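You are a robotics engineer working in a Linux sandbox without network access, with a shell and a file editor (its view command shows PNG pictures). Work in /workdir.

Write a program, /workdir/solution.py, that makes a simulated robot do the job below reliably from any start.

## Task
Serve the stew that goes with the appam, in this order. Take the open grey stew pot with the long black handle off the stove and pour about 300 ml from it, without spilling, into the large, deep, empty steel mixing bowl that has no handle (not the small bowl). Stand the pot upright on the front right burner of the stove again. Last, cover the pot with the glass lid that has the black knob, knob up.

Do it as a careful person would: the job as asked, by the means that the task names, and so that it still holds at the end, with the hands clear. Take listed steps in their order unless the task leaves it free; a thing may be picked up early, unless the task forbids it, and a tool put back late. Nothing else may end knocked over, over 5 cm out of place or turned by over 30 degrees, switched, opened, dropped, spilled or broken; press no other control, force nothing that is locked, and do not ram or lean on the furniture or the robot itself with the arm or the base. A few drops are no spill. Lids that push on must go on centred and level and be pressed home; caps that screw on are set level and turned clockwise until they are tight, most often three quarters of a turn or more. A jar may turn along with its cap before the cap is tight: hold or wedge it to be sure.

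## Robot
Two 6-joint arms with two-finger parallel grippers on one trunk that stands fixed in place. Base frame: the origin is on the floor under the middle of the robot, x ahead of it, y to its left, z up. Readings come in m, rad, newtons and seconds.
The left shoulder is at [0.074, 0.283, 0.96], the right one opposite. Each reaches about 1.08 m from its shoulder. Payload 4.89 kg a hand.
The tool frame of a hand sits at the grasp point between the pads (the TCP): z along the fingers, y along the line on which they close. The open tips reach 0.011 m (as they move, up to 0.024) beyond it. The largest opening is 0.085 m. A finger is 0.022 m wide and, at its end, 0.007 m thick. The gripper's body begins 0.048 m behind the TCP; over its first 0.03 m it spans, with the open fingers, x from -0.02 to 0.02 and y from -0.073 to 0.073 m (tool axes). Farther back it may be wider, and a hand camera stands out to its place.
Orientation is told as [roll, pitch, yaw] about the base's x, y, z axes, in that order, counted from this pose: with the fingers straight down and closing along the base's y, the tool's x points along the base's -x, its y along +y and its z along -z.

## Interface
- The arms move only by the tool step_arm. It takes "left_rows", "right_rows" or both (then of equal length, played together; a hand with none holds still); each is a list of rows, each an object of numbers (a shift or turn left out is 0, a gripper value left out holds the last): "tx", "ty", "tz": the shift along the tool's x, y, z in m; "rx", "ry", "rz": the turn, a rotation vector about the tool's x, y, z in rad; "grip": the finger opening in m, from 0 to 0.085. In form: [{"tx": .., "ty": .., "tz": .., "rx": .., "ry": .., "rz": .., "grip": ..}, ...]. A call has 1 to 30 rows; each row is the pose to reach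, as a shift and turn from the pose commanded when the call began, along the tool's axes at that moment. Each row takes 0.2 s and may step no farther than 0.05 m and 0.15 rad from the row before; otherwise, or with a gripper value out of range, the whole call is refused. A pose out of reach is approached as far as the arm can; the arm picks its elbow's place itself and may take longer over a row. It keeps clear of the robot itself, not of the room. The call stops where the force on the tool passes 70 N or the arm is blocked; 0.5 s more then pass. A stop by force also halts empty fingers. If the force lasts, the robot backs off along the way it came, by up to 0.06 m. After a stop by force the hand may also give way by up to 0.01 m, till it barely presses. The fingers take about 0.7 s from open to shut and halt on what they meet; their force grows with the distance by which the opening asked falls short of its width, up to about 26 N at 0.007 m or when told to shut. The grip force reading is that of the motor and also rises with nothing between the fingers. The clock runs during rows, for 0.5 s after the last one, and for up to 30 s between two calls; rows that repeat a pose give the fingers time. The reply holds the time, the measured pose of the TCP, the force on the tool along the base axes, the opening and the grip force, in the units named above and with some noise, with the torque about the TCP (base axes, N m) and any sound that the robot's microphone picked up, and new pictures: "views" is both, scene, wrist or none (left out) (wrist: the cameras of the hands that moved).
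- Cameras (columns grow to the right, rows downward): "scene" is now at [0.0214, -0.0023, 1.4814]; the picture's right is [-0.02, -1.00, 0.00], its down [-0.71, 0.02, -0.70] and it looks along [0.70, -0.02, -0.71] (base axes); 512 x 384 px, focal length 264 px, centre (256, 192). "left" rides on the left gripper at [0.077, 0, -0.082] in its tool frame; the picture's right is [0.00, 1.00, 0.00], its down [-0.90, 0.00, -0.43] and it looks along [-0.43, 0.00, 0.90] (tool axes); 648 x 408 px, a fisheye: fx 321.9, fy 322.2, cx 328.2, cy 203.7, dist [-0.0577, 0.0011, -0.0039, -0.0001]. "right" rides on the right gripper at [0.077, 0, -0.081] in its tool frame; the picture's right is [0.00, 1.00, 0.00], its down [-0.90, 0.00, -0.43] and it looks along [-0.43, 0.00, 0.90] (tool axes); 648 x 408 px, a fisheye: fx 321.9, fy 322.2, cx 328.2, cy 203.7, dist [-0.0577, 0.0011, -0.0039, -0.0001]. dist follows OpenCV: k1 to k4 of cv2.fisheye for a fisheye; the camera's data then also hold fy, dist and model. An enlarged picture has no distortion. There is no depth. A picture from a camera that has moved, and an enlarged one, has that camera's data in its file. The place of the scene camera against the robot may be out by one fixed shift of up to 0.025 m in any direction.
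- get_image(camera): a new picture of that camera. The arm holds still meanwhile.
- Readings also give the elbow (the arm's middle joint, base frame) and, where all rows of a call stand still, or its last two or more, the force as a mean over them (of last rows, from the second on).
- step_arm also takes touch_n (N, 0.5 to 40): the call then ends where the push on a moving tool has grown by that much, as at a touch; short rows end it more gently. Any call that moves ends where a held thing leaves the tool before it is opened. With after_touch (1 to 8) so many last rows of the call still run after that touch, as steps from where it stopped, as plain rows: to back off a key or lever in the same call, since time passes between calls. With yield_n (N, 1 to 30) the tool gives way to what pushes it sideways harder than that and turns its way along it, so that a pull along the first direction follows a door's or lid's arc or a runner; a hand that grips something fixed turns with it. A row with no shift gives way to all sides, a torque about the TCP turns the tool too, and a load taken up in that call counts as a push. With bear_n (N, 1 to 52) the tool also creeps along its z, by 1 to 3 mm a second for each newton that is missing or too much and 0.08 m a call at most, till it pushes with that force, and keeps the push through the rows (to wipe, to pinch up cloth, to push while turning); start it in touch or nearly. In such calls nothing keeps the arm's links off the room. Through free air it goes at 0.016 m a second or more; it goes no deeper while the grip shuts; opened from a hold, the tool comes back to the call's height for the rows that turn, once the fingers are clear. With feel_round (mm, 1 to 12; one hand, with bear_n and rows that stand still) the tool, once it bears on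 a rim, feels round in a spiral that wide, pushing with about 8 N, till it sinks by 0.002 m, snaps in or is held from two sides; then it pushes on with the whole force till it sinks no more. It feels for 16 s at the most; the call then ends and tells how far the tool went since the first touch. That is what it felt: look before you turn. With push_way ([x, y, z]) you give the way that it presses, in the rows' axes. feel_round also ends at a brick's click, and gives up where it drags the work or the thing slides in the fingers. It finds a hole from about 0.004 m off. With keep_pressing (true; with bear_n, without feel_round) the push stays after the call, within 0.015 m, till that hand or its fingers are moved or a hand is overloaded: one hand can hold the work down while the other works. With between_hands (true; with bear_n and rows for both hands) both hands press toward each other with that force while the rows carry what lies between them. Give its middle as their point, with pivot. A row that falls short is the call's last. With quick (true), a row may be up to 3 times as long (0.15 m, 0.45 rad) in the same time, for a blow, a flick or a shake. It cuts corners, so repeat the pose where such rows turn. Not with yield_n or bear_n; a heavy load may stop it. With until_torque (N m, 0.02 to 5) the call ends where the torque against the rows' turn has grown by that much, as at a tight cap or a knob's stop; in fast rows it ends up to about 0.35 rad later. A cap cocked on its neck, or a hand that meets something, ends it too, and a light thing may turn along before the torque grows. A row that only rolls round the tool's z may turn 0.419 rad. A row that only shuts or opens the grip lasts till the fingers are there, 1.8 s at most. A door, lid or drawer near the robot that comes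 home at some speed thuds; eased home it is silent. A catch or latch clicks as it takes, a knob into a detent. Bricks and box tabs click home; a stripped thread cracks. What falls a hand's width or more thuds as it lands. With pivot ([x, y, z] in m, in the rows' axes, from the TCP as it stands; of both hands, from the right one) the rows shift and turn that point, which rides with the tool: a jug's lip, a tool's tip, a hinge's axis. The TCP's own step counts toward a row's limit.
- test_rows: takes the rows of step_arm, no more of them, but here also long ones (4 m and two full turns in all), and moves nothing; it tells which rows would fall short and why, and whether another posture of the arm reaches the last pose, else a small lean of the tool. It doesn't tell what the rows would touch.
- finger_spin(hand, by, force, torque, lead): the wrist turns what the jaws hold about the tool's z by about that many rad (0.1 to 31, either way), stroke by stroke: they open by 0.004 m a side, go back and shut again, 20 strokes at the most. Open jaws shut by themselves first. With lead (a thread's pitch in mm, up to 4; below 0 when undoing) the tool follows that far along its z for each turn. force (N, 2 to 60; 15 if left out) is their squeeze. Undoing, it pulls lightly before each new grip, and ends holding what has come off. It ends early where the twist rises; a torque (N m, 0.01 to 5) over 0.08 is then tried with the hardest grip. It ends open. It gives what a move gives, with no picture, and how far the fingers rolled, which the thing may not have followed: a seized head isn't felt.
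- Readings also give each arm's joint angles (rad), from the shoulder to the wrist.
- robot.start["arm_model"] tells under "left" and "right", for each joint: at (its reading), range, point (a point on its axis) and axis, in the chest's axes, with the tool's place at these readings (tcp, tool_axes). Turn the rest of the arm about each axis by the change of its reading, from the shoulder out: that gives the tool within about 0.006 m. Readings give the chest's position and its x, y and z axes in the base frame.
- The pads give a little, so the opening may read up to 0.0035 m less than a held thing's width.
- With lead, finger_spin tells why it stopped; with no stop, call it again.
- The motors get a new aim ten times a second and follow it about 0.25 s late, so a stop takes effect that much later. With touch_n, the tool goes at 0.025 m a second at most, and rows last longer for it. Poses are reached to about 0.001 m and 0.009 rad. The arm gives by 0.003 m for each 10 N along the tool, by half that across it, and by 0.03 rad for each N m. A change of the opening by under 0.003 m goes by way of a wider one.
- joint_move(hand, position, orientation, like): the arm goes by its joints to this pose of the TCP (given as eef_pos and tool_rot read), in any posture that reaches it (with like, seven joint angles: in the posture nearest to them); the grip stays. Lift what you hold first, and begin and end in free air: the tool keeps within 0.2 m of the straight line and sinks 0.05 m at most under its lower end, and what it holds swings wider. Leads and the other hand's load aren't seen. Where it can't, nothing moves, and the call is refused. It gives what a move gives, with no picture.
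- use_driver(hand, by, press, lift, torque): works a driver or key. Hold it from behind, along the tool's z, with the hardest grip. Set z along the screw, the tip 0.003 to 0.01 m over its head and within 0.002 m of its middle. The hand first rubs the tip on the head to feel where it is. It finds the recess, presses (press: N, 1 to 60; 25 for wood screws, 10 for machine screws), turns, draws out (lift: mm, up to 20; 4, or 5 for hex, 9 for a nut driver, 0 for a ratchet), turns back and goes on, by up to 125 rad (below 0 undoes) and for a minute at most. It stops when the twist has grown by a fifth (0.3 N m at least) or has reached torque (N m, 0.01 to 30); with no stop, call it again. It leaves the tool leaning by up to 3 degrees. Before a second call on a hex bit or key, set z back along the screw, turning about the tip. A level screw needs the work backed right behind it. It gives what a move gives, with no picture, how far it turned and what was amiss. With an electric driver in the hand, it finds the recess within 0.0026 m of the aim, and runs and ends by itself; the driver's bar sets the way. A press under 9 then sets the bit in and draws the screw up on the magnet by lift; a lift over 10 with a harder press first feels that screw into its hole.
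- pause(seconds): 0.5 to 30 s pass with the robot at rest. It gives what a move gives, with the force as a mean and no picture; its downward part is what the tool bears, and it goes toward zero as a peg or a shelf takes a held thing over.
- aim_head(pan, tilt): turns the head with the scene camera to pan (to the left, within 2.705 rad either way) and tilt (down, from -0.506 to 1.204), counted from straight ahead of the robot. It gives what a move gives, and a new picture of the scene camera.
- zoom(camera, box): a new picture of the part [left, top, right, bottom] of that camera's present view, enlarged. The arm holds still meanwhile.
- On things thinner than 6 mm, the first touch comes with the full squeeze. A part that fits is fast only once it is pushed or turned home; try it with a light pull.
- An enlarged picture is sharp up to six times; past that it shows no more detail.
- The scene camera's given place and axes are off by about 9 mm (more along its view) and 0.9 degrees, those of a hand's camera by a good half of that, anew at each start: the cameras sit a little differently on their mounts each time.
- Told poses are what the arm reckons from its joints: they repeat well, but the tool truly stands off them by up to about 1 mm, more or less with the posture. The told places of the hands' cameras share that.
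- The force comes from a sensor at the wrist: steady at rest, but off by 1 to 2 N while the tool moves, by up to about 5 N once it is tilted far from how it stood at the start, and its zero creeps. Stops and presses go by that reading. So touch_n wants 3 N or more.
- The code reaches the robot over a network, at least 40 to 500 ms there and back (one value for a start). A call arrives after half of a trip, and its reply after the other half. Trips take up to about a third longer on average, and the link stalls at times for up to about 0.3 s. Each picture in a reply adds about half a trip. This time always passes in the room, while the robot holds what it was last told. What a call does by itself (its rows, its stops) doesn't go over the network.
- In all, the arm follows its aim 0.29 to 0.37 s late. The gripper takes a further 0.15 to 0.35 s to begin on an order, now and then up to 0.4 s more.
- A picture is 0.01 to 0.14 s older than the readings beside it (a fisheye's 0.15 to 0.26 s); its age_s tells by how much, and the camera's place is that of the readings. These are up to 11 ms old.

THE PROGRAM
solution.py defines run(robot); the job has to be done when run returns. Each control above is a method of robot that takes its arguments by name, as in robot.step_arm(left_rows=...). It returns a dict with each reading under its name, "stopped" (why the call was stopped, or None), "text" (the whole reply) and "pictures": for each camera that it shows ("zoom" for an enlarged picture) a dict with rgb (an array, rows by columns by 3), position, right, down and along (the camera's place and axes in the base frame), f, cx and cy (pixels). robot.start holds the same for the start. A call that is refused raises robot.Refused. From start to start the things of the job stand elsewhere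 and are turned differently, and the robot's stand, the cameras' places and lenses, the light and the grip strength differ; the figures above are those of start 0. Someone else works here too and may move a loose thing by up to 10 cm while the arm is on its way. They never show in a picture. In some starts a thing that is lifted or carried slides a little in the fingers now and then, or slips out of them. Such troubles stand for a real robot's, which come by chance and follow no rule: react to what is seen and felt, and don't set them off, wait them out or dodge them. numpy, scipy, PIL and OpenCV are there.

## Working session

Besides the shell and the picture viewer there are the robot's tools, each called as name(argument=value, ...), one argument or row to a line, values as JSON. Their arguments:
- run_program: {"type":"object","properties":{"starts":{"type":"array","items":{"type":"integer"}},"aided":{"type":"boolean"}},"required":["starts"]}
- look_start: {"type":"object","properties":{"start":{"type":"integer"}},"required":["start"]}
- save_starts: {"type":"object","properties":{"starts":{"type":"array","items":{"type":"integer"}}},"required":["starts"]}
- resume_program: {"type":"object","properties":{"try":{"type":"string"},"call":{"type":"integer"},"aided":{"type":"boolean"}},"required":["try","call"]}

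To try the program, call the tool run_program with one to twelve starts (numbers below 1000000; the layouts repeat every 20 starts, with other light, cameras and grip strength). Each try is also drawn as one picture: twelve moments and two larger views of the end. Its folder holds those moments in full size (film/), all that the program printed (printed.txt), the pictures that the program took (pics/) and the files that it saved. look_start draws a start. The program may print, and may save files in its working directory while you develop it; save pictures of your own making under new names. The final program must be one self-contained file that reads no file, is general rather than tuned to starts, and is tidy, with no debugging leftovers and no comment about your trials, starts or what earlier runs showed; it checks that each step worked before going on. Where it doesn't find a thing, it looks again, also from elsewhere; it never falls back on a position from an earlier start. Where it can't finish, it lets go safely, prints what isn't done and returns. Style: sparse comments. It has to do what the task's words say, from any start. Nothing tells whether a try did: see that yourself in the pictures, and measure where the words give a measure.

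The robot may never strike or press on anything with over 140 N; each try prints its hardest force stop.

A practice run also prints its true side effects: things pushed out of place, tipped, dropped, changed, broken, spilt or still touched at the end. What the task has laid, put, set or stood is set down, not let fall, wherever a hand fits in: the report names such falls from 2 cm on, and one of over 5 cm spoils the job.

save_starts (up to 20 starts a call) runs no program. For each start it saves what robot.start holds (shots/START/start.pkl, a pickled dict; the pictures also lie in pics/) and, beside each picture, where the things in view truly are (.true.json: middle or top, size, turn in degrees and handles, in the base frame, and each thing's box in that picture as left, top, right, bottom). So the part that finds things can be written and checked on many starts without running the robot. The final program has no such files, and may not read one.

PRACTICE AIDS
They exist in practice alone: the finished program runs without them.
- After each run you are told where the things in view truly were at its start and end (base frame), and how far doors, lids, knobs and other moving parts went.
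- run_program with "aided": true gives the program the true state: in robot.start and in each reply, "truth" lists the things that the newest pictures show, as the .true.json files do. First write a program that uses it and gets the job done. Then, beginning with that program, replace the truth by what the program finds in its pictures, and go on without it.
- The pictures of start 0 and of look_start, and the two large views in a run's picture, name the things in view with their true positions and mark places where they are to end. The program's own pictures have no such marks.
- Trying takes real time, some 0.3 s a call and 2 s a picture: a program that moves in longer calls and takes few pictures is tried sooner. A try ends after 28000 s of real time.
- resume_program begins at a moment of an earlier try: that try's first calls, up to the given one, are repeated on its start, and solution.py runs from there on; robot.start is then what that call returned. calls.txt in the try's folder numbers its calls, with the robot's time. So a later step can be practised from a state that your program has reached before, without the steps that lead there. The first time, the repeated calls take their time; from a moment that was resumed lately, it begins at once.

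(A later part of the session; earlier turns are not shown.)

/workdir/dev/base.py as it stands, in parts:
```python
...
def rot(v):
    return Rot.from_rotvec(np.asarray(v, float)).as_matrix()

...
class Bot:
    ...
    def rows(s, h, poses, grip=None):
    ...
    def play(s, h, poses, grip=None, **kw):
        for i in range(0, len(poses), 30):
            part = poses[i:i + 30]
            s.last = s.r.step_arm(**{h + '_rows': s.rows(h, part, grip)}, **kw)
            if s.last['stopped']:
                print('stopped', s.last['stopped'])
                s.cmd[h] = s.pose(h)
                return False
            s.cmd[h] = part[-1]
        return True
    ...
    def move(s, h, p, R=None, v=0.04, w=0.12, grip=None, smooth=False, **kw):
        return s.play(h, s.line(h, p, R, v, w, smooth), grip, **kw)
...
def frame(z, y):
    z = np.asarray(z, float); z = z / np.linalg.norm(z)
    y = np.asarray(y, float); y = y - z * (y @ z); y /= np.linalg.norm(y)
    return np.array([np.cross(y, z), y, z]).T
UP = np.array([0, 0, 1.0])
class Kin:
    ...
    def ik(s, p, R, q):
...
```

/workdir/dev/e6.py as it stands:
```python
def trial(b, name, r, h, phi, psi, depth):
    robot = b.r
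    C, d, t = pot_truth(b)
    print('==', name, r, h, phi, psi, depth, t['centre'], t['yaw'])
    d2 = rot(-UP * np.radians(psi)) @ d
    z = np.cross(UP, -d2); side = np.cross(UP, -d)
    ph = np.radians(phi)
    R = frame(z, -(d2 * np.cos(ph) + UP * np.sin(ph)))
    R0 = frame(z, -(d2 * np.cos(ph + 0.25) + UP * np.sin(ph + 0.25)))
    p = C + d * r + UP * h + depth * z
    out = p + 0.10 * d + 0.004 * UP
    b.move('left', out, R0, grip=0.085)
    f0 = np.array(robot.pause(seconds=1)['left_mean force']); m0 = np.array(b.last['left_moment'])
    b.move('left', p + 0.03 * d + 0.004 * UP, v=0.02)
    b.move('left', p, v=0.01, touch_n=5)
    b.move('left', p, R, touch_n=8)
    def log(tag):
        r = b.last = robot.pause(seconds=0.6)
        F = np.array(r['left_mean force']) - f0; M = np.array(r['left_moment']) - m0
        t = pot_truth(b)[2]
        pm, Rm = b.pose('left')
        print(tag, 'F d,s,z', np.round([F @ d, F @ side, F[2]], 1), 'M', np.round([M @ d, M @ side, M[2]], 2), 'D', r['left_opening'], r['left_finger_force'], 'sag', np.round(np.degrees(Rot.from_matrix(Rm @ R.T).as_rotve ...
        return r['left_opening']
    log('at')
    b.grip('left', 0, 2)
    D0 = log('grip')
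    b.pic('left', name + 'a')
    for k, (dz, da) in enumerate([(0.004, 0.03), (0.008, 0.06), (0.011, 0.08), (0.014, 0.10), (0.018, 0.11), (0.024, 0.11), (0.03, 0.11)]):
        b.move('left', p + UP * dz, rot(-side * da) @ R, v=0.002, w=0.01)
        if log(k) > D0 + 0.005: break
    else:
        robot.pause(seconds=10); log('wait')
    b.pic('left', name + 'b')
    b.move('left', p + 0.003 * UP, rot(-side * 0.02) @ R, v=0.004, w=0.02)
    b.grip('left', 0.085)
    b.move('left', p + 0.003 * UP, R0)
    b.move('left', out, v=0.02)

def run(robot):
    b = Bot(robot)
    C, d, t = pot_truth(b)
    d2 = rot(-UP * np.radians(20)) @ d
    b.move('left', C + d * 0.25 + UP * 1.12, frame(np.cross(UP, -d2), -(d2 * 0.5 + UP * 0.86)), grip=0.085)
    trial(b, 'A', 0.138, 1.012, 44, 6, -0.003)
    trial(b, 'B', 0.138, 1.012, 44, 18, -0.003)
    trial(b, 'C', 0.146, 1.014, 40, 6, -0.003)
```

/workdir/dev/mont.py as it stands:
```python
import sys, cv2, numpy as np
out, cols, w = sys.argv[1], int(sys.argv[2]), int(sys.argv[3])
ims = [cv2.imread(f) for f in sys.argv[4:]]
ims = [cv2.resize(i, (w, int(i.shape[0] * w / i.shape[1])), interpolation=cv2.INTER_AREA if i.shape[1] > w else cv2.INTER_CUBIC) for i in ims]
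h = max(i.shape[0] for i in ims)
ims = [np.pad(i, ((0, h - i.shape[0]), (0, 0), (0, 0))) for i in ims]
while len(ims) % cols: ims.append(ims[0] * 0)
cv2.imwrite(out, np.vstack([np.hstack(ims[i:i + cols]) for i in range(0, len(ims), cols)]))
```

resume_program(
  try="007_start0",
  call=9,
  aided=true,
)

```text
start 0: the program ran to its end; ended at 218 s after 125 calls; force stops 0; side effects: spilled 623 ml or g; appam pan was pushed out of place; something was spilt; picture: runs/010_start0/film.png
truly, at the start (base frame, m): stew pot middle [0.743, 0.354, 0.985], turned -90.0 degrees; steel mixing bowl middle [0.545, 0.046, 0.847], turned 88.0 degrees; large glass lid middle [0.531, -0.365, 0.829], turned -78.0 degrees; front right burner knob middle [0.616, 0.34, 0.854], turned to 0.0 degrees (shut 0.0, open 150.0)
truly, at the end (base frame, m): stew pot middle [0.77, 0.134, 0.853], turned -85.0 degrees; steel mixing bowl middle [0.545, 0.046, 0.847], turned 88.0 degrees; front right burner top [0.792, 0.35, 0.941], turned -90.0 degrees; large glass lid middle [0.531, -0.365, 0.829], turned -78.0 degrees; front right burner knob middle [0.616, 0.34, 0.854], turned to 0.0 degrees (shut 0.0, open 150.0); back right burner knob middle [0.616, 0.46, 0.854], turned to 0.0 degrees (shut 0.0, open 150.0); burner head middle [0.792, 0.35, 0.909], turned 48.0 degrees; pan support middle [0.795, 0.35, 0.917], turned -40.0 degrees; back left burner knob middle [0.616, 0.59, 0.854], turned to 150.0 degrees (shut 0.0, open 150.0); fluted dinner plate middle [0.758, 0.721, 0.949], turned -90.0 degrees; appam pancake middle [0.756, 0.725, 0.948]; pan support middle [0.792, 0.7, 0.916], turned -70.0 degrees; burner head middle [0.792, 0.7, 0.909], turned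 -30.0 degrees
truly, parts that move: front right burner knob turns from 0 (shut) to 150 (open) degrees: 0 at the start, 0 to 0 on the way, 0 at the end; back right burner knob turns from 0 (shut) to 150 (open) degrees: 0 at the start, 0 to 0 on the way, 0 at the end; back left burner knob turns from 0 (shut) to 150 (open) degrees: 150 at the start, 150 to 150 on the way, 150 at the end; front left burner knob turns from 0 (shut) to 150 (open) degrees: 0 at the start, 0 to 0 on the way, 0 at the end
0.01] D 0.0 21.4 sag [-0.1 -1.6  0.1] dz 0.0027 [0.784, 0.173, 0.917] -124.0 40 [0.785, 1.05]
1 F d,s,z [ 1.2 -0.1 -3.7] M [-0.23 -0.    0.  ] D 0.0 21.1 sag [-0.3 -3.2 -0. ] dz 0.0067 [0.784, 0.172, 0.918] -123.0 40 [0.784, 1.052]
2 F d,s,z [ 1.4 -0.1 -3.2] M [-0.16 -0.02  0.  ] D 0.0 20.9 sag [-0.  -4.4 -0.2] dz 0.01 [0.783, 0.172, 0.919] -123.0 40 [0.784, 1.053]
3 F d,s,z [ 0.8  0.1 -3.9] M [-0.23 -0.02  0.04] D 0.0 20.1 sag [-0.2 -5.5 -0.1] dz 0.013 [0.783, 0.171, 0.919] -123.0 41 [0.783, 1.055]
4 F d,s,z [ 0.7 -0.  -3.2] M [-0.17  0.04  0.03] D 0.0 21.1 sag [-0.2 -5.9 -0.2] dz 0.0169 [0.784, 0.171, 0.92] -123.0 41 [0.783, 1.057]
5 F d,s,z [ 1.1  0.1 -3.5] M [-0.21  0.01  0.03] D 0.0 20.5 sag [-0.1 -5.9 -0.2] dz 0.0228 [0.784, 0.169, 0.921] -122.0 42 [0.782, 1.06]
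6 F d,s,z [ 1.  -0.2 -2.8] M [-0.19  0.    0.01] D 0.0 20.7 sag [-0.1 -5.9 -0.2] dz 0.0293 [0.783, 0.167, 0.922] -121.0 43 [0.781, 1.063]
wait F d,s,z [ 0.6 -0.1 -2.7] M [-0.13  0.02  0.07] D 0.0 20.9 sag [-0.1 -5.9 -0.2] dz 0.0293 [0.783, 0.167, 0.922] -121.0 43 [0.781, 1.063]
== C 0.146 1.014 40 6 -0.003 [0.77, 0.134, 0.853] -85.0
at F d,s,z [0.1 0.1 0.1] M [-0.01 -0.03 -0.06] D 0.0853 0.0 sag [ -3.5  11.7 -18.9] dz 0.0033 [0.77, 0.134, 0.853] -85.0 4 [0.794, 0.911]
grip F d,s,z [-0.  -0.2 -0.6] M [-0.05 -0.03  0.01] D 0.0 20.8 sag [ -3.6  11.5 -18.9] dz 0.0024 [0.77, 0.134, 0.853] -85.0 4 [0.794, 0.911]
0 F d,s,z [ 0.2  0.1 -0.4] M [-0.07 -0.06 -0.06] D 0.0 21.6 sag [ -3.4  10.  -18.8] dz 0.0064 [0.77, 0.134, 0.853] -85.0 4 [0.794, 0.911]
1 F d,s,z [ 0.2 -0.1 -0.4] M [-0.04 -0.03 -0.01] D 0.0 20.8 sag [ -3.2   8.5 -18.8] dz 0.0105 [0.77, 0.134, 0.853] -85.0 4 [0.794, 0.911]
2 F d,s,z [ 0.3 -0.2 -0.5] M [-0.07 -0.03 -0.06] D 0.0 21.4 sag [ -3.    7.1 -18.8] dz 0.0135 [0.77, 0.134, 0.853] -85.0 4 [0.794, 0.911]
3 F d,s,z [ 0.2 -0.  -0.7] M [-0.12 -0.05 -0.07] D 0.0 20.7 sag [ -2.8   5.6 -19.2] dz 0.0166 [0.77, 0.134, 0.853] -85.0 4 [0.794, 0.911]
4 F d,s,z [ 0.4 -0.3 -0.5] M [-0.06 -0.04 -0.03] D 0.0 21.4 sag [ -2.4   5.4 -19.2] dz 0.0207 [0.77, 0.134, 0.853] -85.0 4 [0.794, 0.911]
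5 F d,s,z [-0.3 -0.5 -0.4] M [-0.07 -0.05  0.05] D 0.0 21.0 sag [ -2.4   5.4 -19.2] dz 0.0265 [0.77, 0.134, 0.853] -85.0 4 [0.794, 0.911]
6 F d,s,z [-0.  -0.3 -0.3] M [-0.06 -0.03  0.  ] D 0.0 21.4 sag [ -2.4   5.4 -19.2] dz 0.0319 [0.77, 0.134, 0.853] -85.0 4 [0.794, 0.911]
wait F d,s,z [ 0.1 -0.1 -0.3] M [-0.11 -0.06  0.03] D 0.0 20.8 sag [ -2.4   5.4 -19.2] dz 0.0319 [0.77, 0.134, 0.853] -85.0 4 [0.794, 0.911]
```

```bash
cd /workdir/runs/010_start0; cat printed.txt | head -20| cut -c1-300; python3 /workdir/dev/mont.py /workdir/pics/a.png 2 648 Aa.png Ab.png Ba.png Bb.png
```

```text
== A 0.138 1.012 44 6 -0.003 [0.743, 0.354, 0.985] -90.0
at F d,s,z [ 0.1 -0.  -0.6] M [-0.09 -0.01 -0.02] D 0.0853 0.1 sag [-0.7  8.  -0.1] dz 0.0029 [0.743, 0.354, 0.985] -90.0 2 [0.936, 1.034]
grip F d,s,z [ 4.2  0.3 -0.2] M [0.02 1.03 0.03] D 0.0391 24.4 sag [-0.5 10.1  0.1] dz 0.0014 [0.743, 0.354, 0.985] -91.0 3 [0.93, 1.039]
0 F d,s,z [ 2.5  1.2 -9.1] M [0.19 1.87 0.01] D 0.0411 25.8 sag [-0.1  9.7  0.2] dz 0.005 [0.744, 0.353, 0.985] -90.0 2 [0.935, 1.035]
1 F d,s,z [ 3.7  0.3 -8. ] M [0.06 0.7  0.01] D 0.0367 25.2 sag [-0.8  5.3  0.1] dz 0.0107 [0.751, 0.347, 0.987] -91.0 1 [0.939, 1.035]
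2 F d,s,z [ 3.1  0.  -8.6] M [-0.13  0.57  0.01] D 0.0357 21.7 sag [-0.9  4.5  0.2] dz 0.0135 [0.752, 0.346, 0.988] -91.0 2 [0.938, 1.039]
3 F d,s,z [ 3.7  0.5 -6.6] M [-0.13  0.34  0.07] D 0.0275 24.6 sag [-0.8  2.7  0. ] dz 0.0163 [0.757, 0.341, 0.991] -91.0 3 [0.936, 1.045]
4 F d,s,z [ 0.6  0.2 -7.9] M [-0.14  0.27 -0.01] D 0.0272 23.2 sag [-0.8  2.4  0.1] dz 0.0193 [0.758, 0.341, 0.992] -91.0 4 [0.935, 1.049]
stopped stopped in row 4 (left hand): the held thing left the tool; the commanded pose is now the measured one
5 F d,s,z [ 2.8 -0.1 -2.8] M [-0.03 -0.01 -0.02] D 0.0 21.2 sag [-0.5  1.8 -0. ] dz 0.0263 [0.762, 0.328, 0.994] -97.0 12 [0.924, 1.064]
6 F d,s,z [ 0.3 -0.2  0. ] M [ 0.06  0.01 -0.04] D 0.0 21.2 sag [ 0.1 -6.2  0.1] dz 0.0295 [0.783, 0.174, 0.916] -122.0 39 [0.787, 1.046]
wait F d,s,z [0.5 0.2 0.2] M [ 0.08  0.01 -0.09] D 0.0 20.9 sag [ 0.1 -6.2  0.1] dz 0.0294 [0.783, 0.174, 0.916] -122.0 39 [0.787, 1.046]
== B 0.138 1.012 44 18 -0.003 [0.783, 0.173, 0.916] -122.0
at F d,s,z [ 1.7  0.7 -2.7] M [-0.14  0.11  0.06] D 0.0853 0.2 sag [0.1 0.3 0.2] dz -0.0009 [0.783, 0.173, 0.916] -122.0 39 [0.787, 1.046]
grip F d,s,z [ 0.4  0.3 -3.6] M [-0.17 -0.02  0.1 ] D 0.0 20.3 sag [-0.3  0.1  0.2] dz -0.0012 [0.784, 0.174, 0.917] -124.0 39 [0.785, 1.049]
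0 F d,s,z [ 2.5 -0.3 -1.9] M [-0.15 -0.07 -0.01] D 0.0 21.4 sag [-0.1 -1.6  0.1] dz 0.0027 [0.784, 0.173, 0.917] -124.0 40 [0.785, 1.05]
1 F d,s,z [ 1.2 -0.1 -3.7] M [-0.23 -0.    0.  ] D 0.0 21.1 sag [-0.3 -3.2 -0. ] dz 0.0067 [0.784, 0.172, 0.918] -123.0 40 [0.784, 1.052]
2 F d,s,z [ 1.4 -0.1 -3.2] M [-0.16 -0.02  0.  ] D 0.0 20.9 sag [-0.  -4.4 -0.2] dz 0.01 [0.783, 0.172, 0.919] -123.0 40 [0.784, 1.053]
3 F d,s,z [ 0.8  0.1 -3.9] M [-0.23 -0.02  0.04] D 0.0 20.1 sag [-0.2 -5.5 -0.1] dz 0.013 [0.783, 0.171, 0.919] -123.0 41 [0.783, 1.055]
4 F d,s,z [ 0.7 -0.  -3.2] M [-0.17  0.04  0.03] D 0.0 21.1 sag [-0.2 -5.9 -0.2] dz 0.0169 [0.784, 0.171, 0.92] -123.0 41 [0.783, 1.057]
```

View /workdir/pics/a.png

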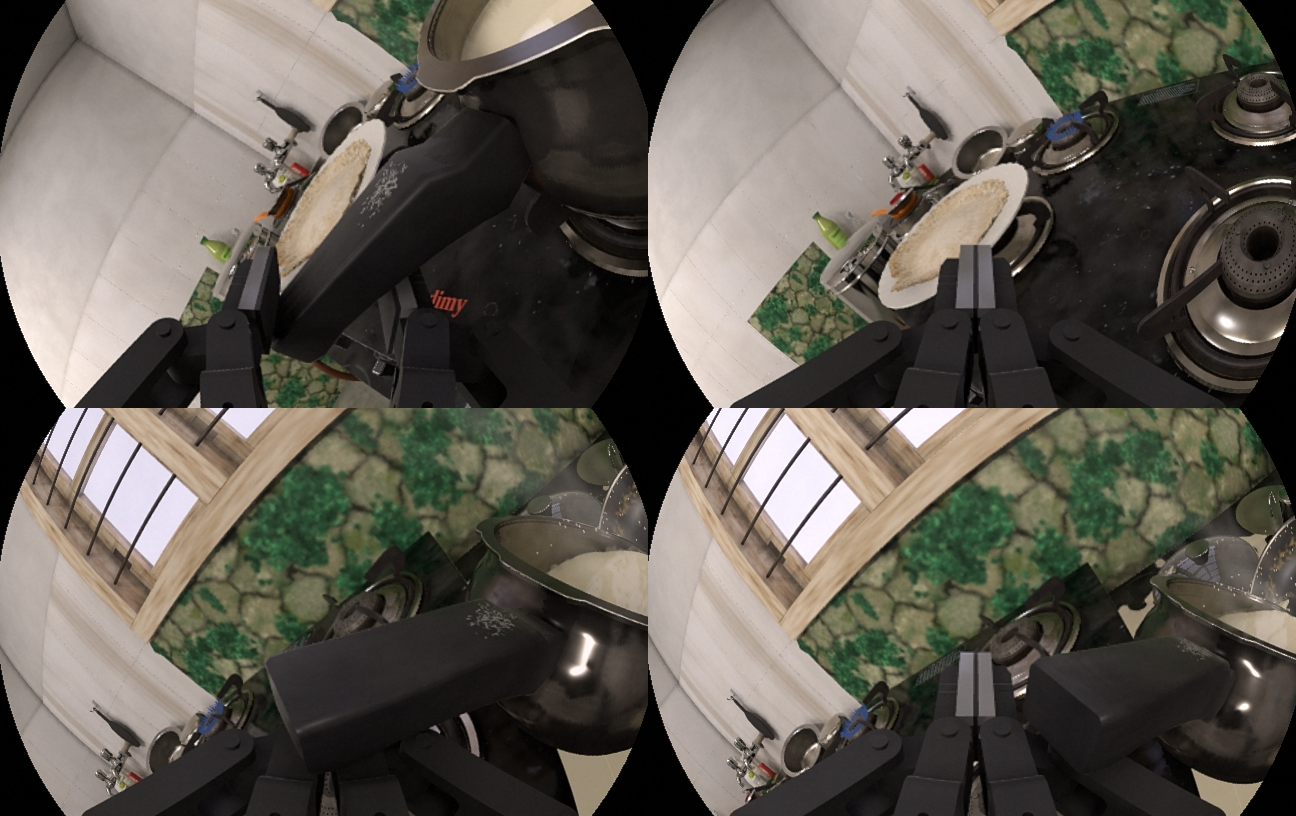

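```bash
cd /workdir; python3 - <<'EOF'
s=open('dev/base.py').read()
s=s.replace("""            if s.last['stopped']:
                print('stopped'""","""            for l in s.last['text'].split('\\n'):
                if 'out of reach' in l or 'ound' in l: print('!!', l)
            if s.last['stopped']:
                print('stopped'""")
open('dev/base.py','w').write(s)
EOF
cat > dev/e5.py <<'EOF'
def run(robot):
    b = Bot(robot); K = Kin(robot.start, 'left')
    C = np.array([0.777, 0.343, 0]); a = np.radians(146.4); d = np.array([np.cos(a), np.sin(a), 0])
    q0 = np.array(b.last['left_joint angles'])
    for off in ([0, 0, 0], [-0.05, -0.1, 0]):
      for sg in (1, -1):
       for beta in (0, 6):
        for phi in (40,):
          def pose(psi):
            d2 = rot(-UP * np.radians(psi)) @ d
            z = np.cross(UP, -d2)
            ph = np.radians(phi)
            y = d2 * np.cos(ph) + UP * np.sin(ph)
            return C + off + d * 0.14 + UP * 1.012, rot(-d * np.radians(-beta)) @ frame(z, -sg * y)
          lo, hi = -10, 30
          for _ in range(6):
            psi = (lo + hi) / 2
            mid = [(b.cmd['left'][0], b.cmd['left'][1] @ rot([0, 0, -1.5]))] if sg < 0 else []
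            t = robot.test_rows(left_rows=b.rows('left', mid + [pose(40), pose(psi)]))['text']
            if 'every row' in t: hi = psi
            else: lo = psi
          print(off, sg, beta, phi, hi, pose(hi)[1][:, 2], K.ik(*pose(hi), q0 + [0, 0, 0, 0, 0, 0, 0 if sg > 0 else 3]))
EOF
cat dev/base.py dev/e5.py > solution.py
```

```text
(no output)
```

resume_program(
  try="007_start0",
  call=9,
  aided=true,
)

```text
start 0: the program ran to its end; ended at 37 s after 48 calls; force stops 0; side effects: none; picture: runs/011_start0/film.png
truly, at the start (base frame, m): stew pot middle [0.743, 0.354, 0.985], turned -90.0 degrees; steel mixing bowl middle [0.545, 0.046, 0.847], turned 88.0 degrees; large glass lid middle [0.531, -0.365, 0.829], turned -78.0 degrees; front right burner knob middle [0.616, 0.34, 0.854], turned to 0.0 degrees (shut 0.0, open 150.0)
truly, at the end (base frame, m): stew pot middle [0.743, 0.354, 0.985], turned -90.0 degrees; steel mixing bowl middle [0.545, 0.046, 0.847], turned 88.0 degrees; large glass lid middle [0.531, -0.365, 0.829], turned -78.0 degrees; pan support middle [0.792, 0.35, 0.917], turned -44.0 degrees; burner head middle [0.792, 0.35, 0.909], turned 48.0 degrees; front right burner knob middle [0.616, 0.34, 0.854], turned to 0.0 degrees (shut 0.0, open 150.0); back right burner knob middle [0.616, 0.46, 0.854], turned to 0.0 degrees (shut 0.0, open 150.0)
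truly, parts that move: front right burner knob turns from 0 (shut) to 150 (open) degrees: 0 at the start, 0 to 0 on the way, 0 at the end; back right burner knob turns from 0 (shut) to 150 (open) degrees: 0 at the start, 0 to 0 on the way, 0 at the end
[0, 0, 0] 1 0 40 4.375 [0.6153 0.7883 0.    ] [ 0.122   0.3908  0.      1.8423  0.6625 -2.6008 -0.6982]
[0, 0, 0] 1 6 40 -9.375 [ 0.4073  0.9074 -0.1031] [ 0.1646  0.5602  0.      1.5182  0.1209 -2.8647 -0.3418]
[0, 0, 0] -1 0 40 30 [0.8957 0.4446 0.    ] [-0.0707  0.2024  0.      2.1085  0.7402 -1.9609  2.4434]
[0, 0, 0] -1 6 40 30 [ 0.8931  0.4407 -0.0905] [-0.0731  0.1856  0.      2.0579  0.5751 -1.9544  2.5326]
[-0.05, -0.1, 0] 1 0 40 15.0 [0.7501 0.6613 0.    ] [ 0.3118  0.3124  0.      1.9583  0.7002 -2.6051 -0.6982]
[-0.05, -0.1, 0] 1 6 40 -6.875 [ 0.4467  0.8886 -0.1038] None
[-0.05, -0.1, 0] -1 0 40 30 [0.8957 0.4446 0.    ] [ 0.2077  0.1903  0.      2.1239  0.7437 -2.2392  2.4434]
[-0.05, -0.1, 0] -1 6 40 30 [ 0.8931  0.4407 -0.0905] [ 0.2048  0.1764  0.      2.07    0.5609 -2.2307  2.5665]
```

```bash
cd /workdir; python3 - <<'EOF'
s=open('dev/e6.py').read()
s=s.replace("def trial(b, name, r, h, phi, psi, depth):","def trial(b, name, r, h, phi, psi, depth, beta=3):")
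s=s.replace("    p = C + d * r + UP * h + depth * z\n","    R = rot(d * np.radians(beta)) @ R; R0 = rot(d * np.radians(beta)) @ R0\n    p = C + d * r + UP * h + depth * z\n")
s=s.replace("if log(k) > D0 + 0.005: break","if abs(log(k) - D0) > 0.006: break")
s=s.replace("'dz', round(pm[2] - h, 4)","'dp', (pm - p) @ np.array([d, side, UP]).T")
s=s[:s.index("    trial(b, 'A'")]+"""    trial(b, 'A', 0.138, 1.012, 44, 5, -0.003)
    trial(b, 'B', 0.143, 1.013, 42, 5, -0.003)
"""
open('dev/e6.py','w').write(s)
EOF
cat dev/base.py dev/e6.py > solution.py
```

```text
(no output)
```

resume_program(
  try="007_start0",
  call=9,
  aided=true,
)

```text
start 0: the program ran to its end; ended at 148 s after 84 calls; force stops 0; side effects: none; picture: runs/012_start0/film.png
truly, at the start (base frame, m): stew pot middle [0.743, 0.354, 0.985], turned -90.0 degrees; steel mixing bowl middle [0.545, 0.046, 0.847], turned 88.0 degrees; large glass lid middle [0.531, -0.365, 0.829], turned -78.0 degrees; front right burner knob middle [0.616, 0.34, 0.854], turned to 0.0 degrees (shut 0.0, open 150.0)
truly, at the end (base frame, m): stew pot middle [0.748, 0.351, 0.985], turned -89.0 degrees; steel mixing bowl middle [0.545, 0.046, 0.847], turned 88.0 degrees; front right burner top [0.792, 0.35, 0.941], turned -90.0 degrees; large glass lid middle [0.531, -0.365, 0.829], turned -78.0 degrees; back right burner knob middle [0.616, 0.46, 0.854], turned to 0.0 degrees (shut 0.0, open 150.0); back left burner knob middle [0.616, 0.59, 0.854], turned to 150.0 degrees (shut 0.0, open 150.0); front right burner knob middle [0.616, 0.34, 0.854], turned to 0.0 degrees (shut 0.0, open 150.0); front left burner knob middle [0.616, 0.71, 0.854], turned to 0.0 degrees (shut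 0.0, open 150.0); fluted dinner plate middle [0.758, 0.721, 0.949], turned -90.0 degrees; appam pancake middle [0.756, 0.725, 0.948]; burner head middle [0.792, 0.35, 0.909], turned 48.0 degrees; pan support middle [0.794, 0.348, 0.917], turned -44.0 degrees; pan support middle [0.792, 0.7, 0.916], turned -70.0 degrees; burner head middle [0.792, 0.7, 0.909], turned -30.0 degrees
truly, parts that move: front right burner knob turns from 0 (shut) to 150 (open) degrees: 0 at the start, 0 to 0 on the way, 0 at the end; back right burner knob turns from 0 (shut) to 150 (open) degrees: 0 at the start, 0 to 0 on the way, 0 at the end; back left burner knob turns from 0 (shut) to 150 (open) degrees: 150 at the start, 150 to 150 on the way, 150 at the end; front left burner knob turns from 0 (shut) to 150 (open) degrees: 0 at the start, 0 to 0 on the way, 0 at the end
043]
4 F d,s,z [ 0.6  0.2 -8.1] M [-0.11  0.37 -0.04] D 0.0272 25.4 sag [-0.9  8.7 -0.9] dp [0.0375 0.0001 0.0198] [0.748, 0.351, 0.992] -89.0 4 [0.937, 1.047]
5 F d,s,z [-2.4  0.5 -9.3] M [-0.14  0.35 -0.01] D 0.0272 25.7 sag [-0.9  8.8 -1. ] dp [ 0.0355 -0.0003  0.0253] [0.749, 0.351, 0.994] -89.0 6 [0.936, 1.053]
6 F d,s,z [-2.6  0.3 -9.2] M [-0.12  0.36  0.  ] D 0.0272 25.5 sag [-0.9  8.6 -1. ] dp [ 0.0337 -0.0007  0.0313] [0.75, 0.35, 0.997] -89.0 7 [0.934, 1.06]
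wait F d,s,z [-0.2  0.2 -7.7] M [-0.04  0.37  0.06] D 0.0272 26.1 sag [-0.9  8.6 -1. ] dp [ 0.0343 -0.0006  0.0314] [0.749, 0.351, 0.997] -89.0 7 [0.934, 1.06]
== B 0.143 1.013 42 5 -0.003 [0.748, 0.351, 0.985] -89.0
!! left hand out of reach, approached as far as the arm can: row 4 (row 4: the arm would meet the robot's body; short by 0.003 m and 0.0 rad)
!! left hand out of reach, approached as far as the arm can: row 1 (row 1: the arm would meet the robot's body; short by 0.007 m and 0.0 rad)
at F d,s,z [ 0.3  0.  -0.2] M [-0.1   0.01 -0.02] D 0.0853 0.1 sag [-1.5 14.6 -0.6] dp [0.0715 0.0006 0.0156] [0.748, 0.351, 0.985] -89.0 2 [0.936, 1.034]
grip F d,s,z [ 0.2  0.  -0.1] M [-0.06 -0.01 -0.02] D 0.0 20.3 sag [-1.1 14.3 -0.6] dp [0.0717 0.0005 0.0154] [0.748, 0.351, 0.985] -89.0 2 [0.936, 1.034]
0 F d,s,z [-0.1  0.5 -0.1] M [-0.01  0.03  0.04] D 0.0 20.7 sag [-1.2 12.5 -0.6] dp [0.0708 0.0011 0.0188] [0.748, 0.351, 0.985] -89.0 2 [0.936, 1.034]
1 F d,s,z [ 0.  -0.1  0.3] M [ 0.02 -0.01  0.  ] D 0.0 20.7 sag [-1.3 10.7 -0.8] dp [0.0702 0.0003 0.0228] [0.748, 0.351, 0.985] -89.0 2 [0.936, 1.034]
2 F d,s,z [0.  0.  0.1] M [-0.07 -0.02  0.05] D 0.0 21.1 sag [-1.2 10.  -0.8] dp [ 0.0689 -0.0002  0.0258] [0.748, 0.351, 0.985] -89.0 2 [0.936, 1.034]
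3 F d,s,z [ 0.1 -0.   0.2] M [-0.03  0.01 -0.03] D 0.0 21.2 sag [-1.3  8.8 -0.8] dp [0.0685 0.     0.029 ] [0.748, 0.351, 0.985] -89.0 2 [0.936, 1.034]
4 F d,s,z [0.2 0.5 0.2] M [ 0.   0.  -0.1] D 0.0 20.8 sag [-1.2  8.1 -0.8] dp [0.0676 0.0005 0.0323] [0.748, 0.351, 0.985] -89.0 2 [0.936, 1.034]
5 F d,s,z [ 0.2  0.3 -0.2] M [-0.08 -0.01 -0.01] D 0.0 21.3 sag [-1.2  8.1 -0.8] dp [0.0663 0.0001 0.0387] [0.748, 0.351, 0.985] -89.0 2 [0.936, 1.034]
6 F d,s,z [-0.2  0.3  0.1] M [0.01 0.02 0.02] D 0.0 21.2 sag [-1.1  8.1 -0.9] dp [ 0.0645 -0.0003  0.0444] [0.748, 0.351, 0.985] -89.0 2 [0.936, 1.034]
wait F d,s,z [-0.2  0.3  0.3] M [-0.04 -0.01  0.05] D 0.0 20.6 sag [-1.1  8.1 -0.9] dp [ 0.0645 -0.0003  0.0444] [0.748, 0.351, 0.985] -89.0 2 [0.936, 1.034]
```

```bash
cd /workdir/runs/012_start0; cat printed.txt | head -14| cut -c1-300; python3 /workdir/dev/mont.py /workdir/pics/a.png 2 648 Aa.png Ab.png Ba.png Bb.png
```

```text
== A 0.138 1.012 44 5 -0.003 [0.743, 0.354, 0.985] -90.0
!! left hand out of reach, approached as far as the arm can: row 4 (row 4: the arm would meet the robot's body; short by 0.012 m and 0.0 rad)
!! left hand out of reach, approached as far as the arm can: row 1 (row 1: the arm would meet the robot's body; short by 0.007 m and 0.0 rad)
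!! left hand out of reach, approached as far as the arm can: row 1 (row 1: the arm would meet the robot's body; short by 0.0 m and 0.087 rad)
at F d,s,z [ 0.4  0.3 -0.4] M [-0.03 -0.01  0.02] D 0.0853 0.1 sag [-1.2 14.3 -0.8] dp [ 0.0416 -0.0001  0.004 ] [0.743, 0.354, 0.985] -90.0 2 [0.936, 1.034]
grip F d,s,z [2.6 0.3 2.2] M [-0.48  0.34  0.11] D 0.0269 25.9 sag [-1.8 14.9 -0.4] dp [0.0425 0.0003 0.005 ] [0.743, 0.354, 0.985] -90.0 2 [0.936, 1.034]
0 F d,s,z [ 2.5  1.  -5.6] M [-0.27  0.54  0.23] D 0.0272 25.7 sag [-1.3 13.8 -0.5] dp [0.0418 0.0002 0.0056] [0.744, 0.354, 0.986] -90.0 2 [0.935, 1.036]
1 F d,s,z [ 2.9  0.5 -7.3] M [-0.07  0.54  0.06] D 0.0275 26.0 sag [-1.  11.9 -0.5] dp [ 0.0406 -0.0006  0.0094] [0.745, 0.353, 0.987] -89.0 3 [0.935, 1.04]
2 F d,s,z [ 2.4 -0.  -8.4] M [-0.16  0.48 -0.11] D 0.0279 26.7 sag [-1.1 10.4 -0.7] dp [ 0.0389 -0.0005  0.0131] [0.746, 0.352, 0.989] -89.0 3 [0.936, 1.042]
3 F d,s,z [-0.9  0.4 -9. ] M [-0.11  0.47  0.04] D 0.0275 26.2 sag [-1.1  9.4 -0.6] dp [ 0.0382 -0.0002  0.0158] [0.747, 0.352, 0.99] -90.0 3 [0.937, 1.043]
4 F d,s,z [ 0.6  0.2 -8.1] M [-0.11  0.37 -0.04] D 0.0272 25.4 sag [-0.9  8.7 -0.9] dp [0.0375 0.0001 0.0198] [0.748, 0.351, 0.992] -89.0 4 [0.937, 1.047]
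5 F d,s,z [-2.4  0.5 -9.3] M [-0.14  0.35 -0.01] D 0.0272 25.7 sag [-0.9  8.8 -1. ] dp [ 0.0355 -0.0003  0.0253] [0.749, 0.351, 0.994] -89.0 6 [0.936, 1.053]
6 F d,s,z [-2.6  0.3 -9.2] M [-0.12  0.36  0.  ] D 0.0272 25.5 sag [-0.9  8.6 -1. ] dp [ 0.0337 -0.0007  0.0313] [0.75, 0.35, 0.997] -89.0 7 [0.934, 1.06]
wait F d,s,z [-0.2  0.2 -7.7] M [-0.04  0.37  0.06] D 0.0272 26.1 sag [-0.9  8.6 -1. ] dp [ 0.0343 -0.0006  0.0314] [0.749, 0.351, 0.997] -89.0 7 [0.934, 1.06]
```

View /workdir/pics/a.png

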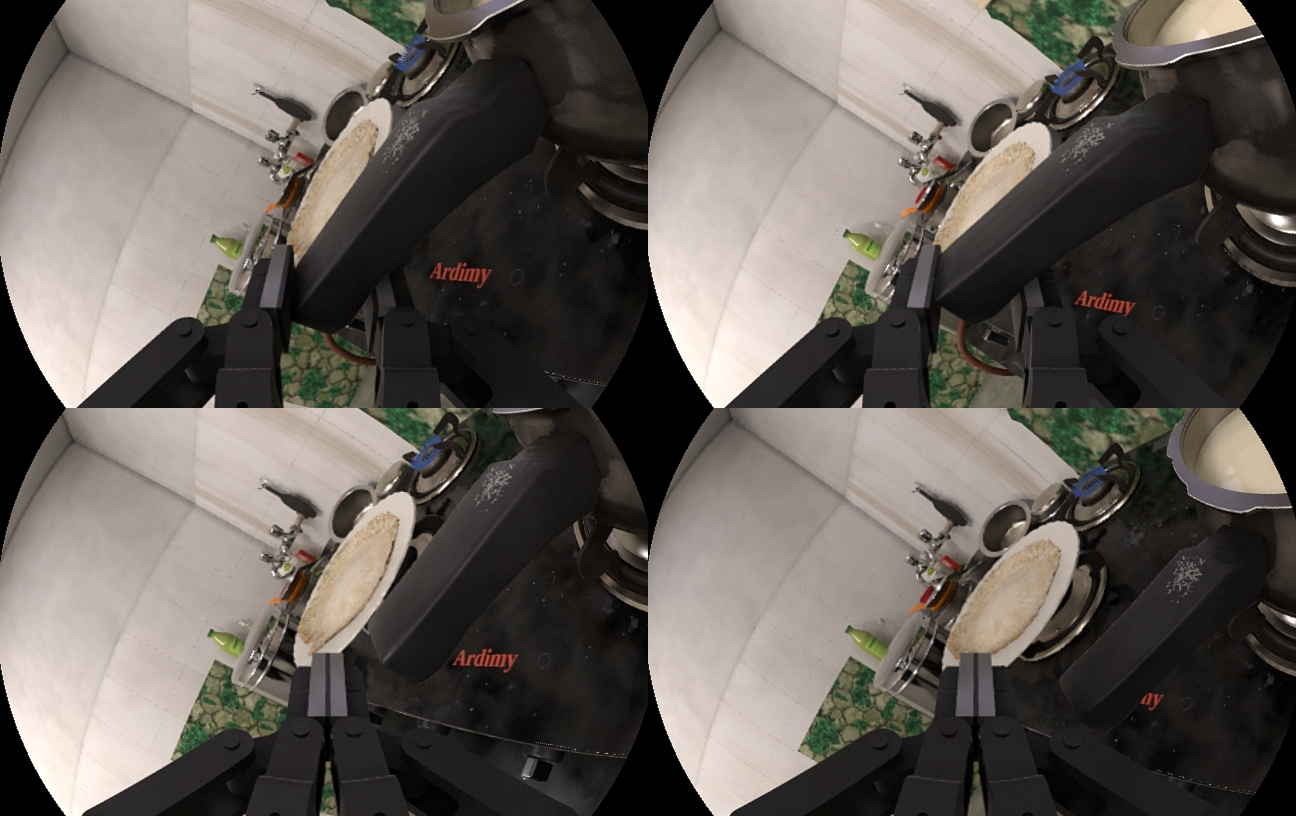

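```bash
cd /workdir; python3 - <<'EOF'
s=open('dev/e6.py').read()
s=s.replace("    b.move('left', out, R0, grip=0.085)\n","""    t = robot.test_rows(left_rows=b.rows('left', [(out, R0), (p, R0), (p, R), (p + 0.03 * UP, rot(-side * 0.11) @ R)]))['text']
    if 'every row' not in t: print(t); return
    b.move('left', out, R0, grip=0.085)
""")
s=s.replace("ph + 0.25","ph + 0.15")
s=s[:s.index("    trial(b, 'A'")]+"""    trial(b, 'A', 0.138, 1.012, 44, 6, -0.003, 6)
    trial(b, 'B', 0.138, 1.012, 44, 20, -0.003, 0)
"""
open('dev/e6.py','w').write(s)
EOF
cat dev/base.py dev/e6.py > solution.py
```

```text
(no output)
```

resume_program(
  try="007_start0",
  call=9,
  aided=true,
)

```text
start 0: the program ran to its end; ended at 58 s after 31 calls; force stops 0; side effects: spilled 373 ml or g; something was spilt; picture: runs/013_start0/film.png
truly, at the start (base frame, m): stew pot middle [0.743, 0.354, 0.985], turned -90.0 degrees; steel mixing bowl middle [0.545, 0.046, 0.847], turned 88.0 degrees; large glass lid middle [0.531, -0.365, 0.829], turned -78.0 degrees; front right burner knob middle [0.616, 0.34, 0.854], turned to 0.0 degrees (shut 0.0, open 150.0)
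truly, at the end (base frame, m): stew pot middle [0.76, 0.535, 0.936], turned -85.0 degrees; steel mixing bowl middle [0.545, 0.046, 0.847], turned 88.0 degrees; front right burner top [0.792, 0.35, 0.941], turned -90.0 degrees; large glass lid middle [0.531, -0.365, 0.829], turned -78.0 degrees; back right burner knob middle [0.616, 0.46, 0.854], turned to 0.0 degrees (shut 0.0, open 150.0); back left burner knob middle [0.616, 0.59, 0.854], turned to 150.0 degrees (shut 0.0, open 150.0); front right burner knob middle [0.616, 0.34, 0.854], turned to 0.0 degrees (shut 0.0, open 150.0); burner head middle [0.792, 0.35, 0.909], turned 48.0 degrees; pan support middle [0.793, 0.347, 0.917], turned -44.0 degrees; front left burner knob middle [0.616, 0.71, 0.854], turned to 0.0 degrees (shut 0.0, open 150.0); fluted dinner plate middle [0.75, 0.744, 0.95], turned -90.0 degrees; appam pancake middle [0.748, 0.746, 0.948]; pan support middle [0.793, 0.703, 0.916], turned -66.0 degrees
truly, parts that move: front right burner knob turns from 0 (shut) to 150 (open) degrees: 0 at the start, 0 to 0 on the way, 0 at the end; back right burner knob turns from 0 (shut) to 150 (open) degrees: 0 at the start, 0 to 0 on the way, 0 at the end; back left burner knob turns from 0 (shut) to 150 (open) degrees: 150 at the start, 150 to 150 on the way, 150 at the end; front left burner knob turns from 0 (shut) to 150 (open) degrees: 0 at the start, 0 to 0 on the way, 0 at the end
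== A 0.138 1.012 44 6 -0.003 [0.743, 0.354, 0.985] -90.0
left hand would fall short: row 2 (row 2: the arm would meet the robot's body; short by 0.015 m and 0.0 rad; another posture of the arm reaches the last pose)
== B 0.138 1.012 44 20 -0.003 [0.743, 0.354, 0.985] -90.0
at F d,s,z [-0.2 -0.5 -0.5] M [-0.06 -0.03  0.02] D 0.0853 0.0 sag [ 0.3 -0.1 -0.1] dp [ 0.0005 -0.0007  0.0002] [0.743, 0.354, 0.985] -90.0 2 [0.936, 1.034]
grip F d,s,z [-1.8 -2.1 -3.3] M [-0.09  1.43 -0.26] D 0.0677 24.0 sag [-0.1  2.7 -0.4] dp [ 0.0005 -0.0013 -0.0032] [0.742, 0.357, 0.985] -91.0 2 [0.934, 1.036]
0 F d,s,z [ -0.4   0.1 -16. ] M [0.13 2.8  0.07] D 0.068 23.3 sag [ 0.6  3.4 -0.2] dp [ 0.0013 -0.0003 -0.0005] [0.742, 0.36, 0.986] -90.0 3 [0.934, 1.038]
1 F d,s,z [ -0.2  -0.7 -15.6] M [ 0.13  1.7  -0.19] D 0.0677 23.5 sag [ 0.5 -0.4 -0. ] dp [ 0.0006 -0.0005  0.0048] [0.749, 0.366, 0.999] -80.0 21 [0.905, 1.094]
stopped stopped in row 3 (left hand): the held thing left the tool; the commanded pose is now the measured one
2 F d,s,z [0.3 0.  0.1] M [ 0.02  0.01 -0.08] D 0.0 18.7 sag [ 0.4 -4.  -0.1] dp [-0.0002 -0.0001  0.0147] [0.76, 0.535, 0.936] -85.0 0 [0.89, 0.982]
```

```bash
cd /workdir/runs/013_start0; cat printed.txt | head -12| cut -c1-300; python3 /workdir/dev/mont.py /workdir/pics/a.png 2 648 Aa.png Ab.png Ba.png Bb.png
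```

```text
== A 0.138 1.012 44 6 -0.003 [0.743, 0.354, 0.985] -90.0
left hand would fall short: row 2 (row 2: the arm would meet the robot's body; short by 0.015 m and 0.0 rad; another posture of the arm reaches the last pose)
== B 0.138 1.012 44 20 -0.003 [0.743, 0.354, 0.985] -90.0
at F d,s,z [-0.2 -0.5 -0.5] M [-0.06 -0.03  0.02] D 0.0853 0.0 sag [ 0.3 -0.1 -0.1] dp [ 0.0005 -0.0007  0.0002] [0.743, 0.354, 0.985] -90.0 2 [0.936, 1.034]
grip F d,s,z [-1.8 -2.1 -3.3] M [-0.09  1.43 -0.26] D 0.0677 24.0 sag [-0.1  2.7 -0.4] dp [ 0.0005 -0.0013 -0.0032] [0.742, 0.357, 0.985] -91.0 2 [0.934, 1.036]
0 F d,s,z [ -0.4   0.1 -16. ] M [0.13 2.8  0.07] D 0.068 23.3 sag [ 0.6  3.4 -0.2] dp [ 0.0013 -0.0003 -0.0005] [0.742, 0.36, 0.986] -90.0 3 [0.934, 1.038]
1 F d,s,z [ -0.2  -0.7 -15.6] M [ 0.13  1.7  -0.19] D 0.0677 23.5 sag [ 0.5 -0.4 -0. ] dp [ 0.0006 -0.0005  0.0048] [0.749, 0.366, 0.999] -80.0 21 [0.905, 1.094]
stopped stopped in row 3 (left hand): the held thing left the tool; the commanded pose is now the measured one
2 F d,s,z [0.3 0.  0.1] M [ 0.02  0.01 -0.08] D 0.0 18.7 sag [ 0.4 -4.  -0.1] dp [-0.0002 -0.0001  0.0147] [0.76, 0.535, 0.936] -85.0 0 [0.89, 0.982][ WARN:0@0.015] global loadsave.cpp:275 findDecoder imread_('Aa.png'): can't open/read file: check file path/integrity
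[ WARN:0@0.015] global loadsave.cpp:275 findDecoder imread_('Ab.png'): can't open/read file: check file path/integrity
Traceback (most recent call last):
  File "/workdir/dev/mont.py", line 4, in <module>
    ims = [cv2.resize(i, (w, int(i.shape[0] * w / i.shape[1])), interpolation=cv2.INTER_AREA if i.shape[1] > w else cv2.INTER_CUBIC) for i in ims]
                                 ^^^^^^^
AttributeError: 'NoneType' object has no attribute 'shape'
```

View /workdir/pics/a.png

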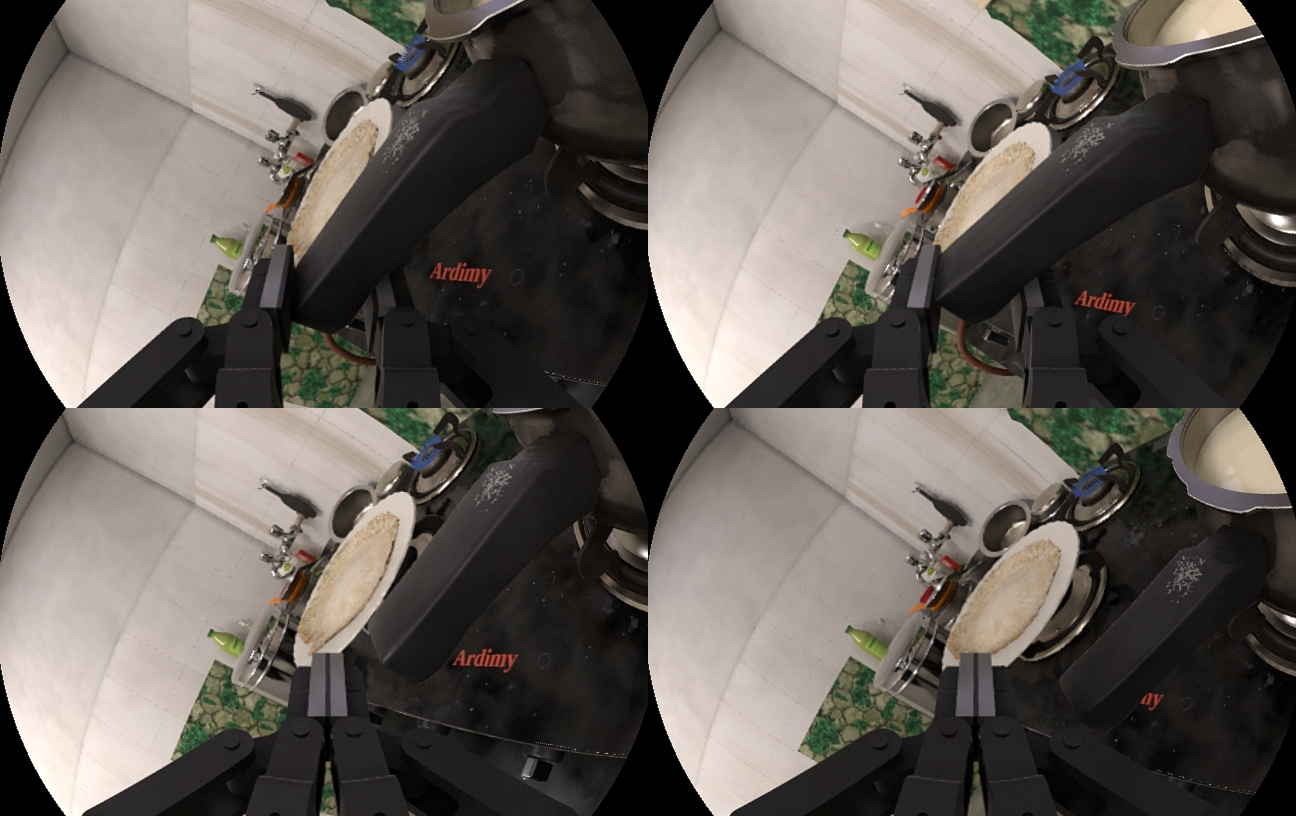

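```bash
cd /workdir/runs/013_start0; python3 - <<'EOF'
import cv2,numpy as np
im=cv2.imread('Ba.png'); im=(255*(im/255.)**0.55).astype(np.uint8)
cv2.imwrite('/workdir/pics/a.png',cv2.resize(im,None,fx=2,fy=2,interpolation=cv2.INTER_CUBIC))
EOF
```

```text
(no output)
```

View /workdir/pics/a.png

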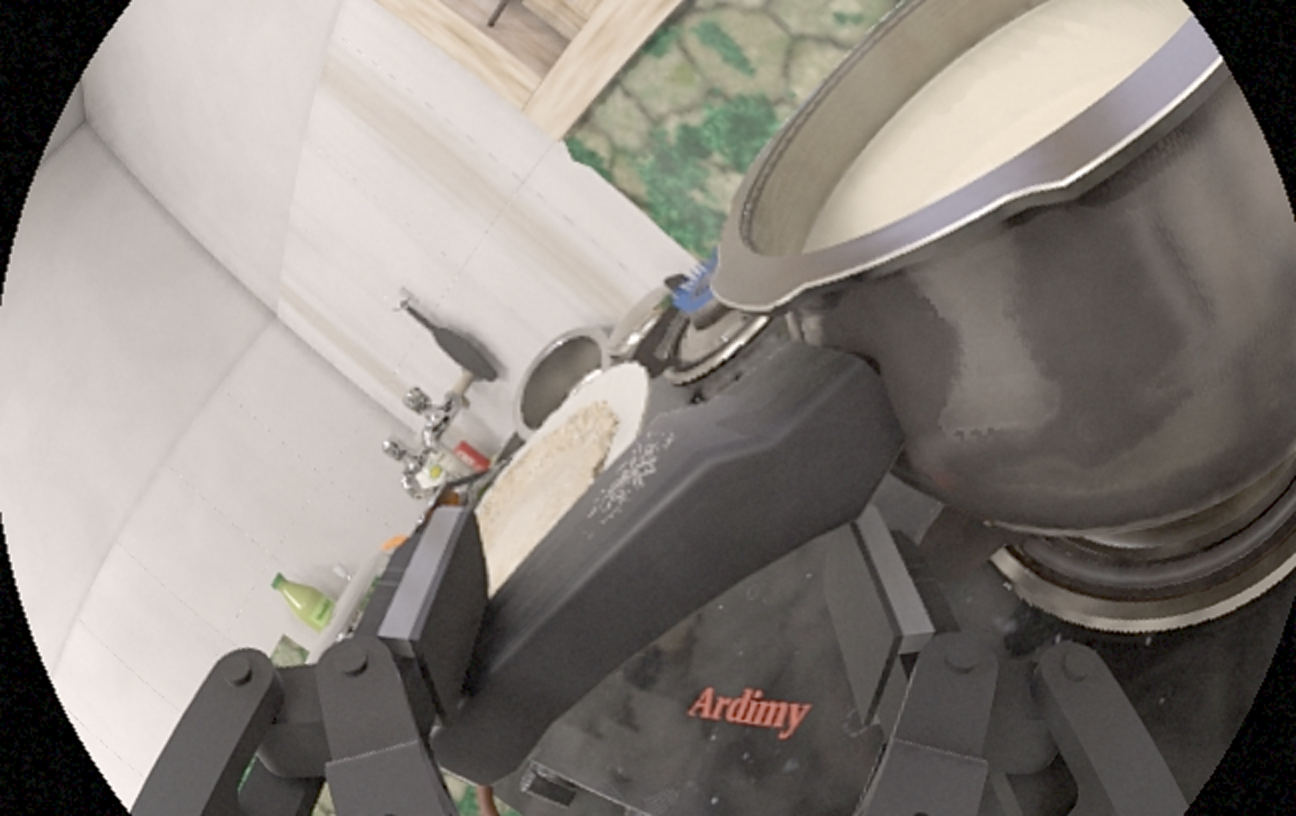

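```bash
cd /workdir; python3 - <<'EOF'
s=open('dev/e6.py').read()
s=s[:s.index("    trial(b, 'A'")]+"""    trial(b, 'A', 0.138, 1.012, 44, 18, 0.009, 0)
    trial(b, 'B', 0.143, 1.013, 42, 18, 0.009, 0)
"""
open('dev/e6.py','w').write(s)
EOF
cat dev/base.py dev/e6.py > solution.py; rm pics/a.png
```

```text
(no output)
```

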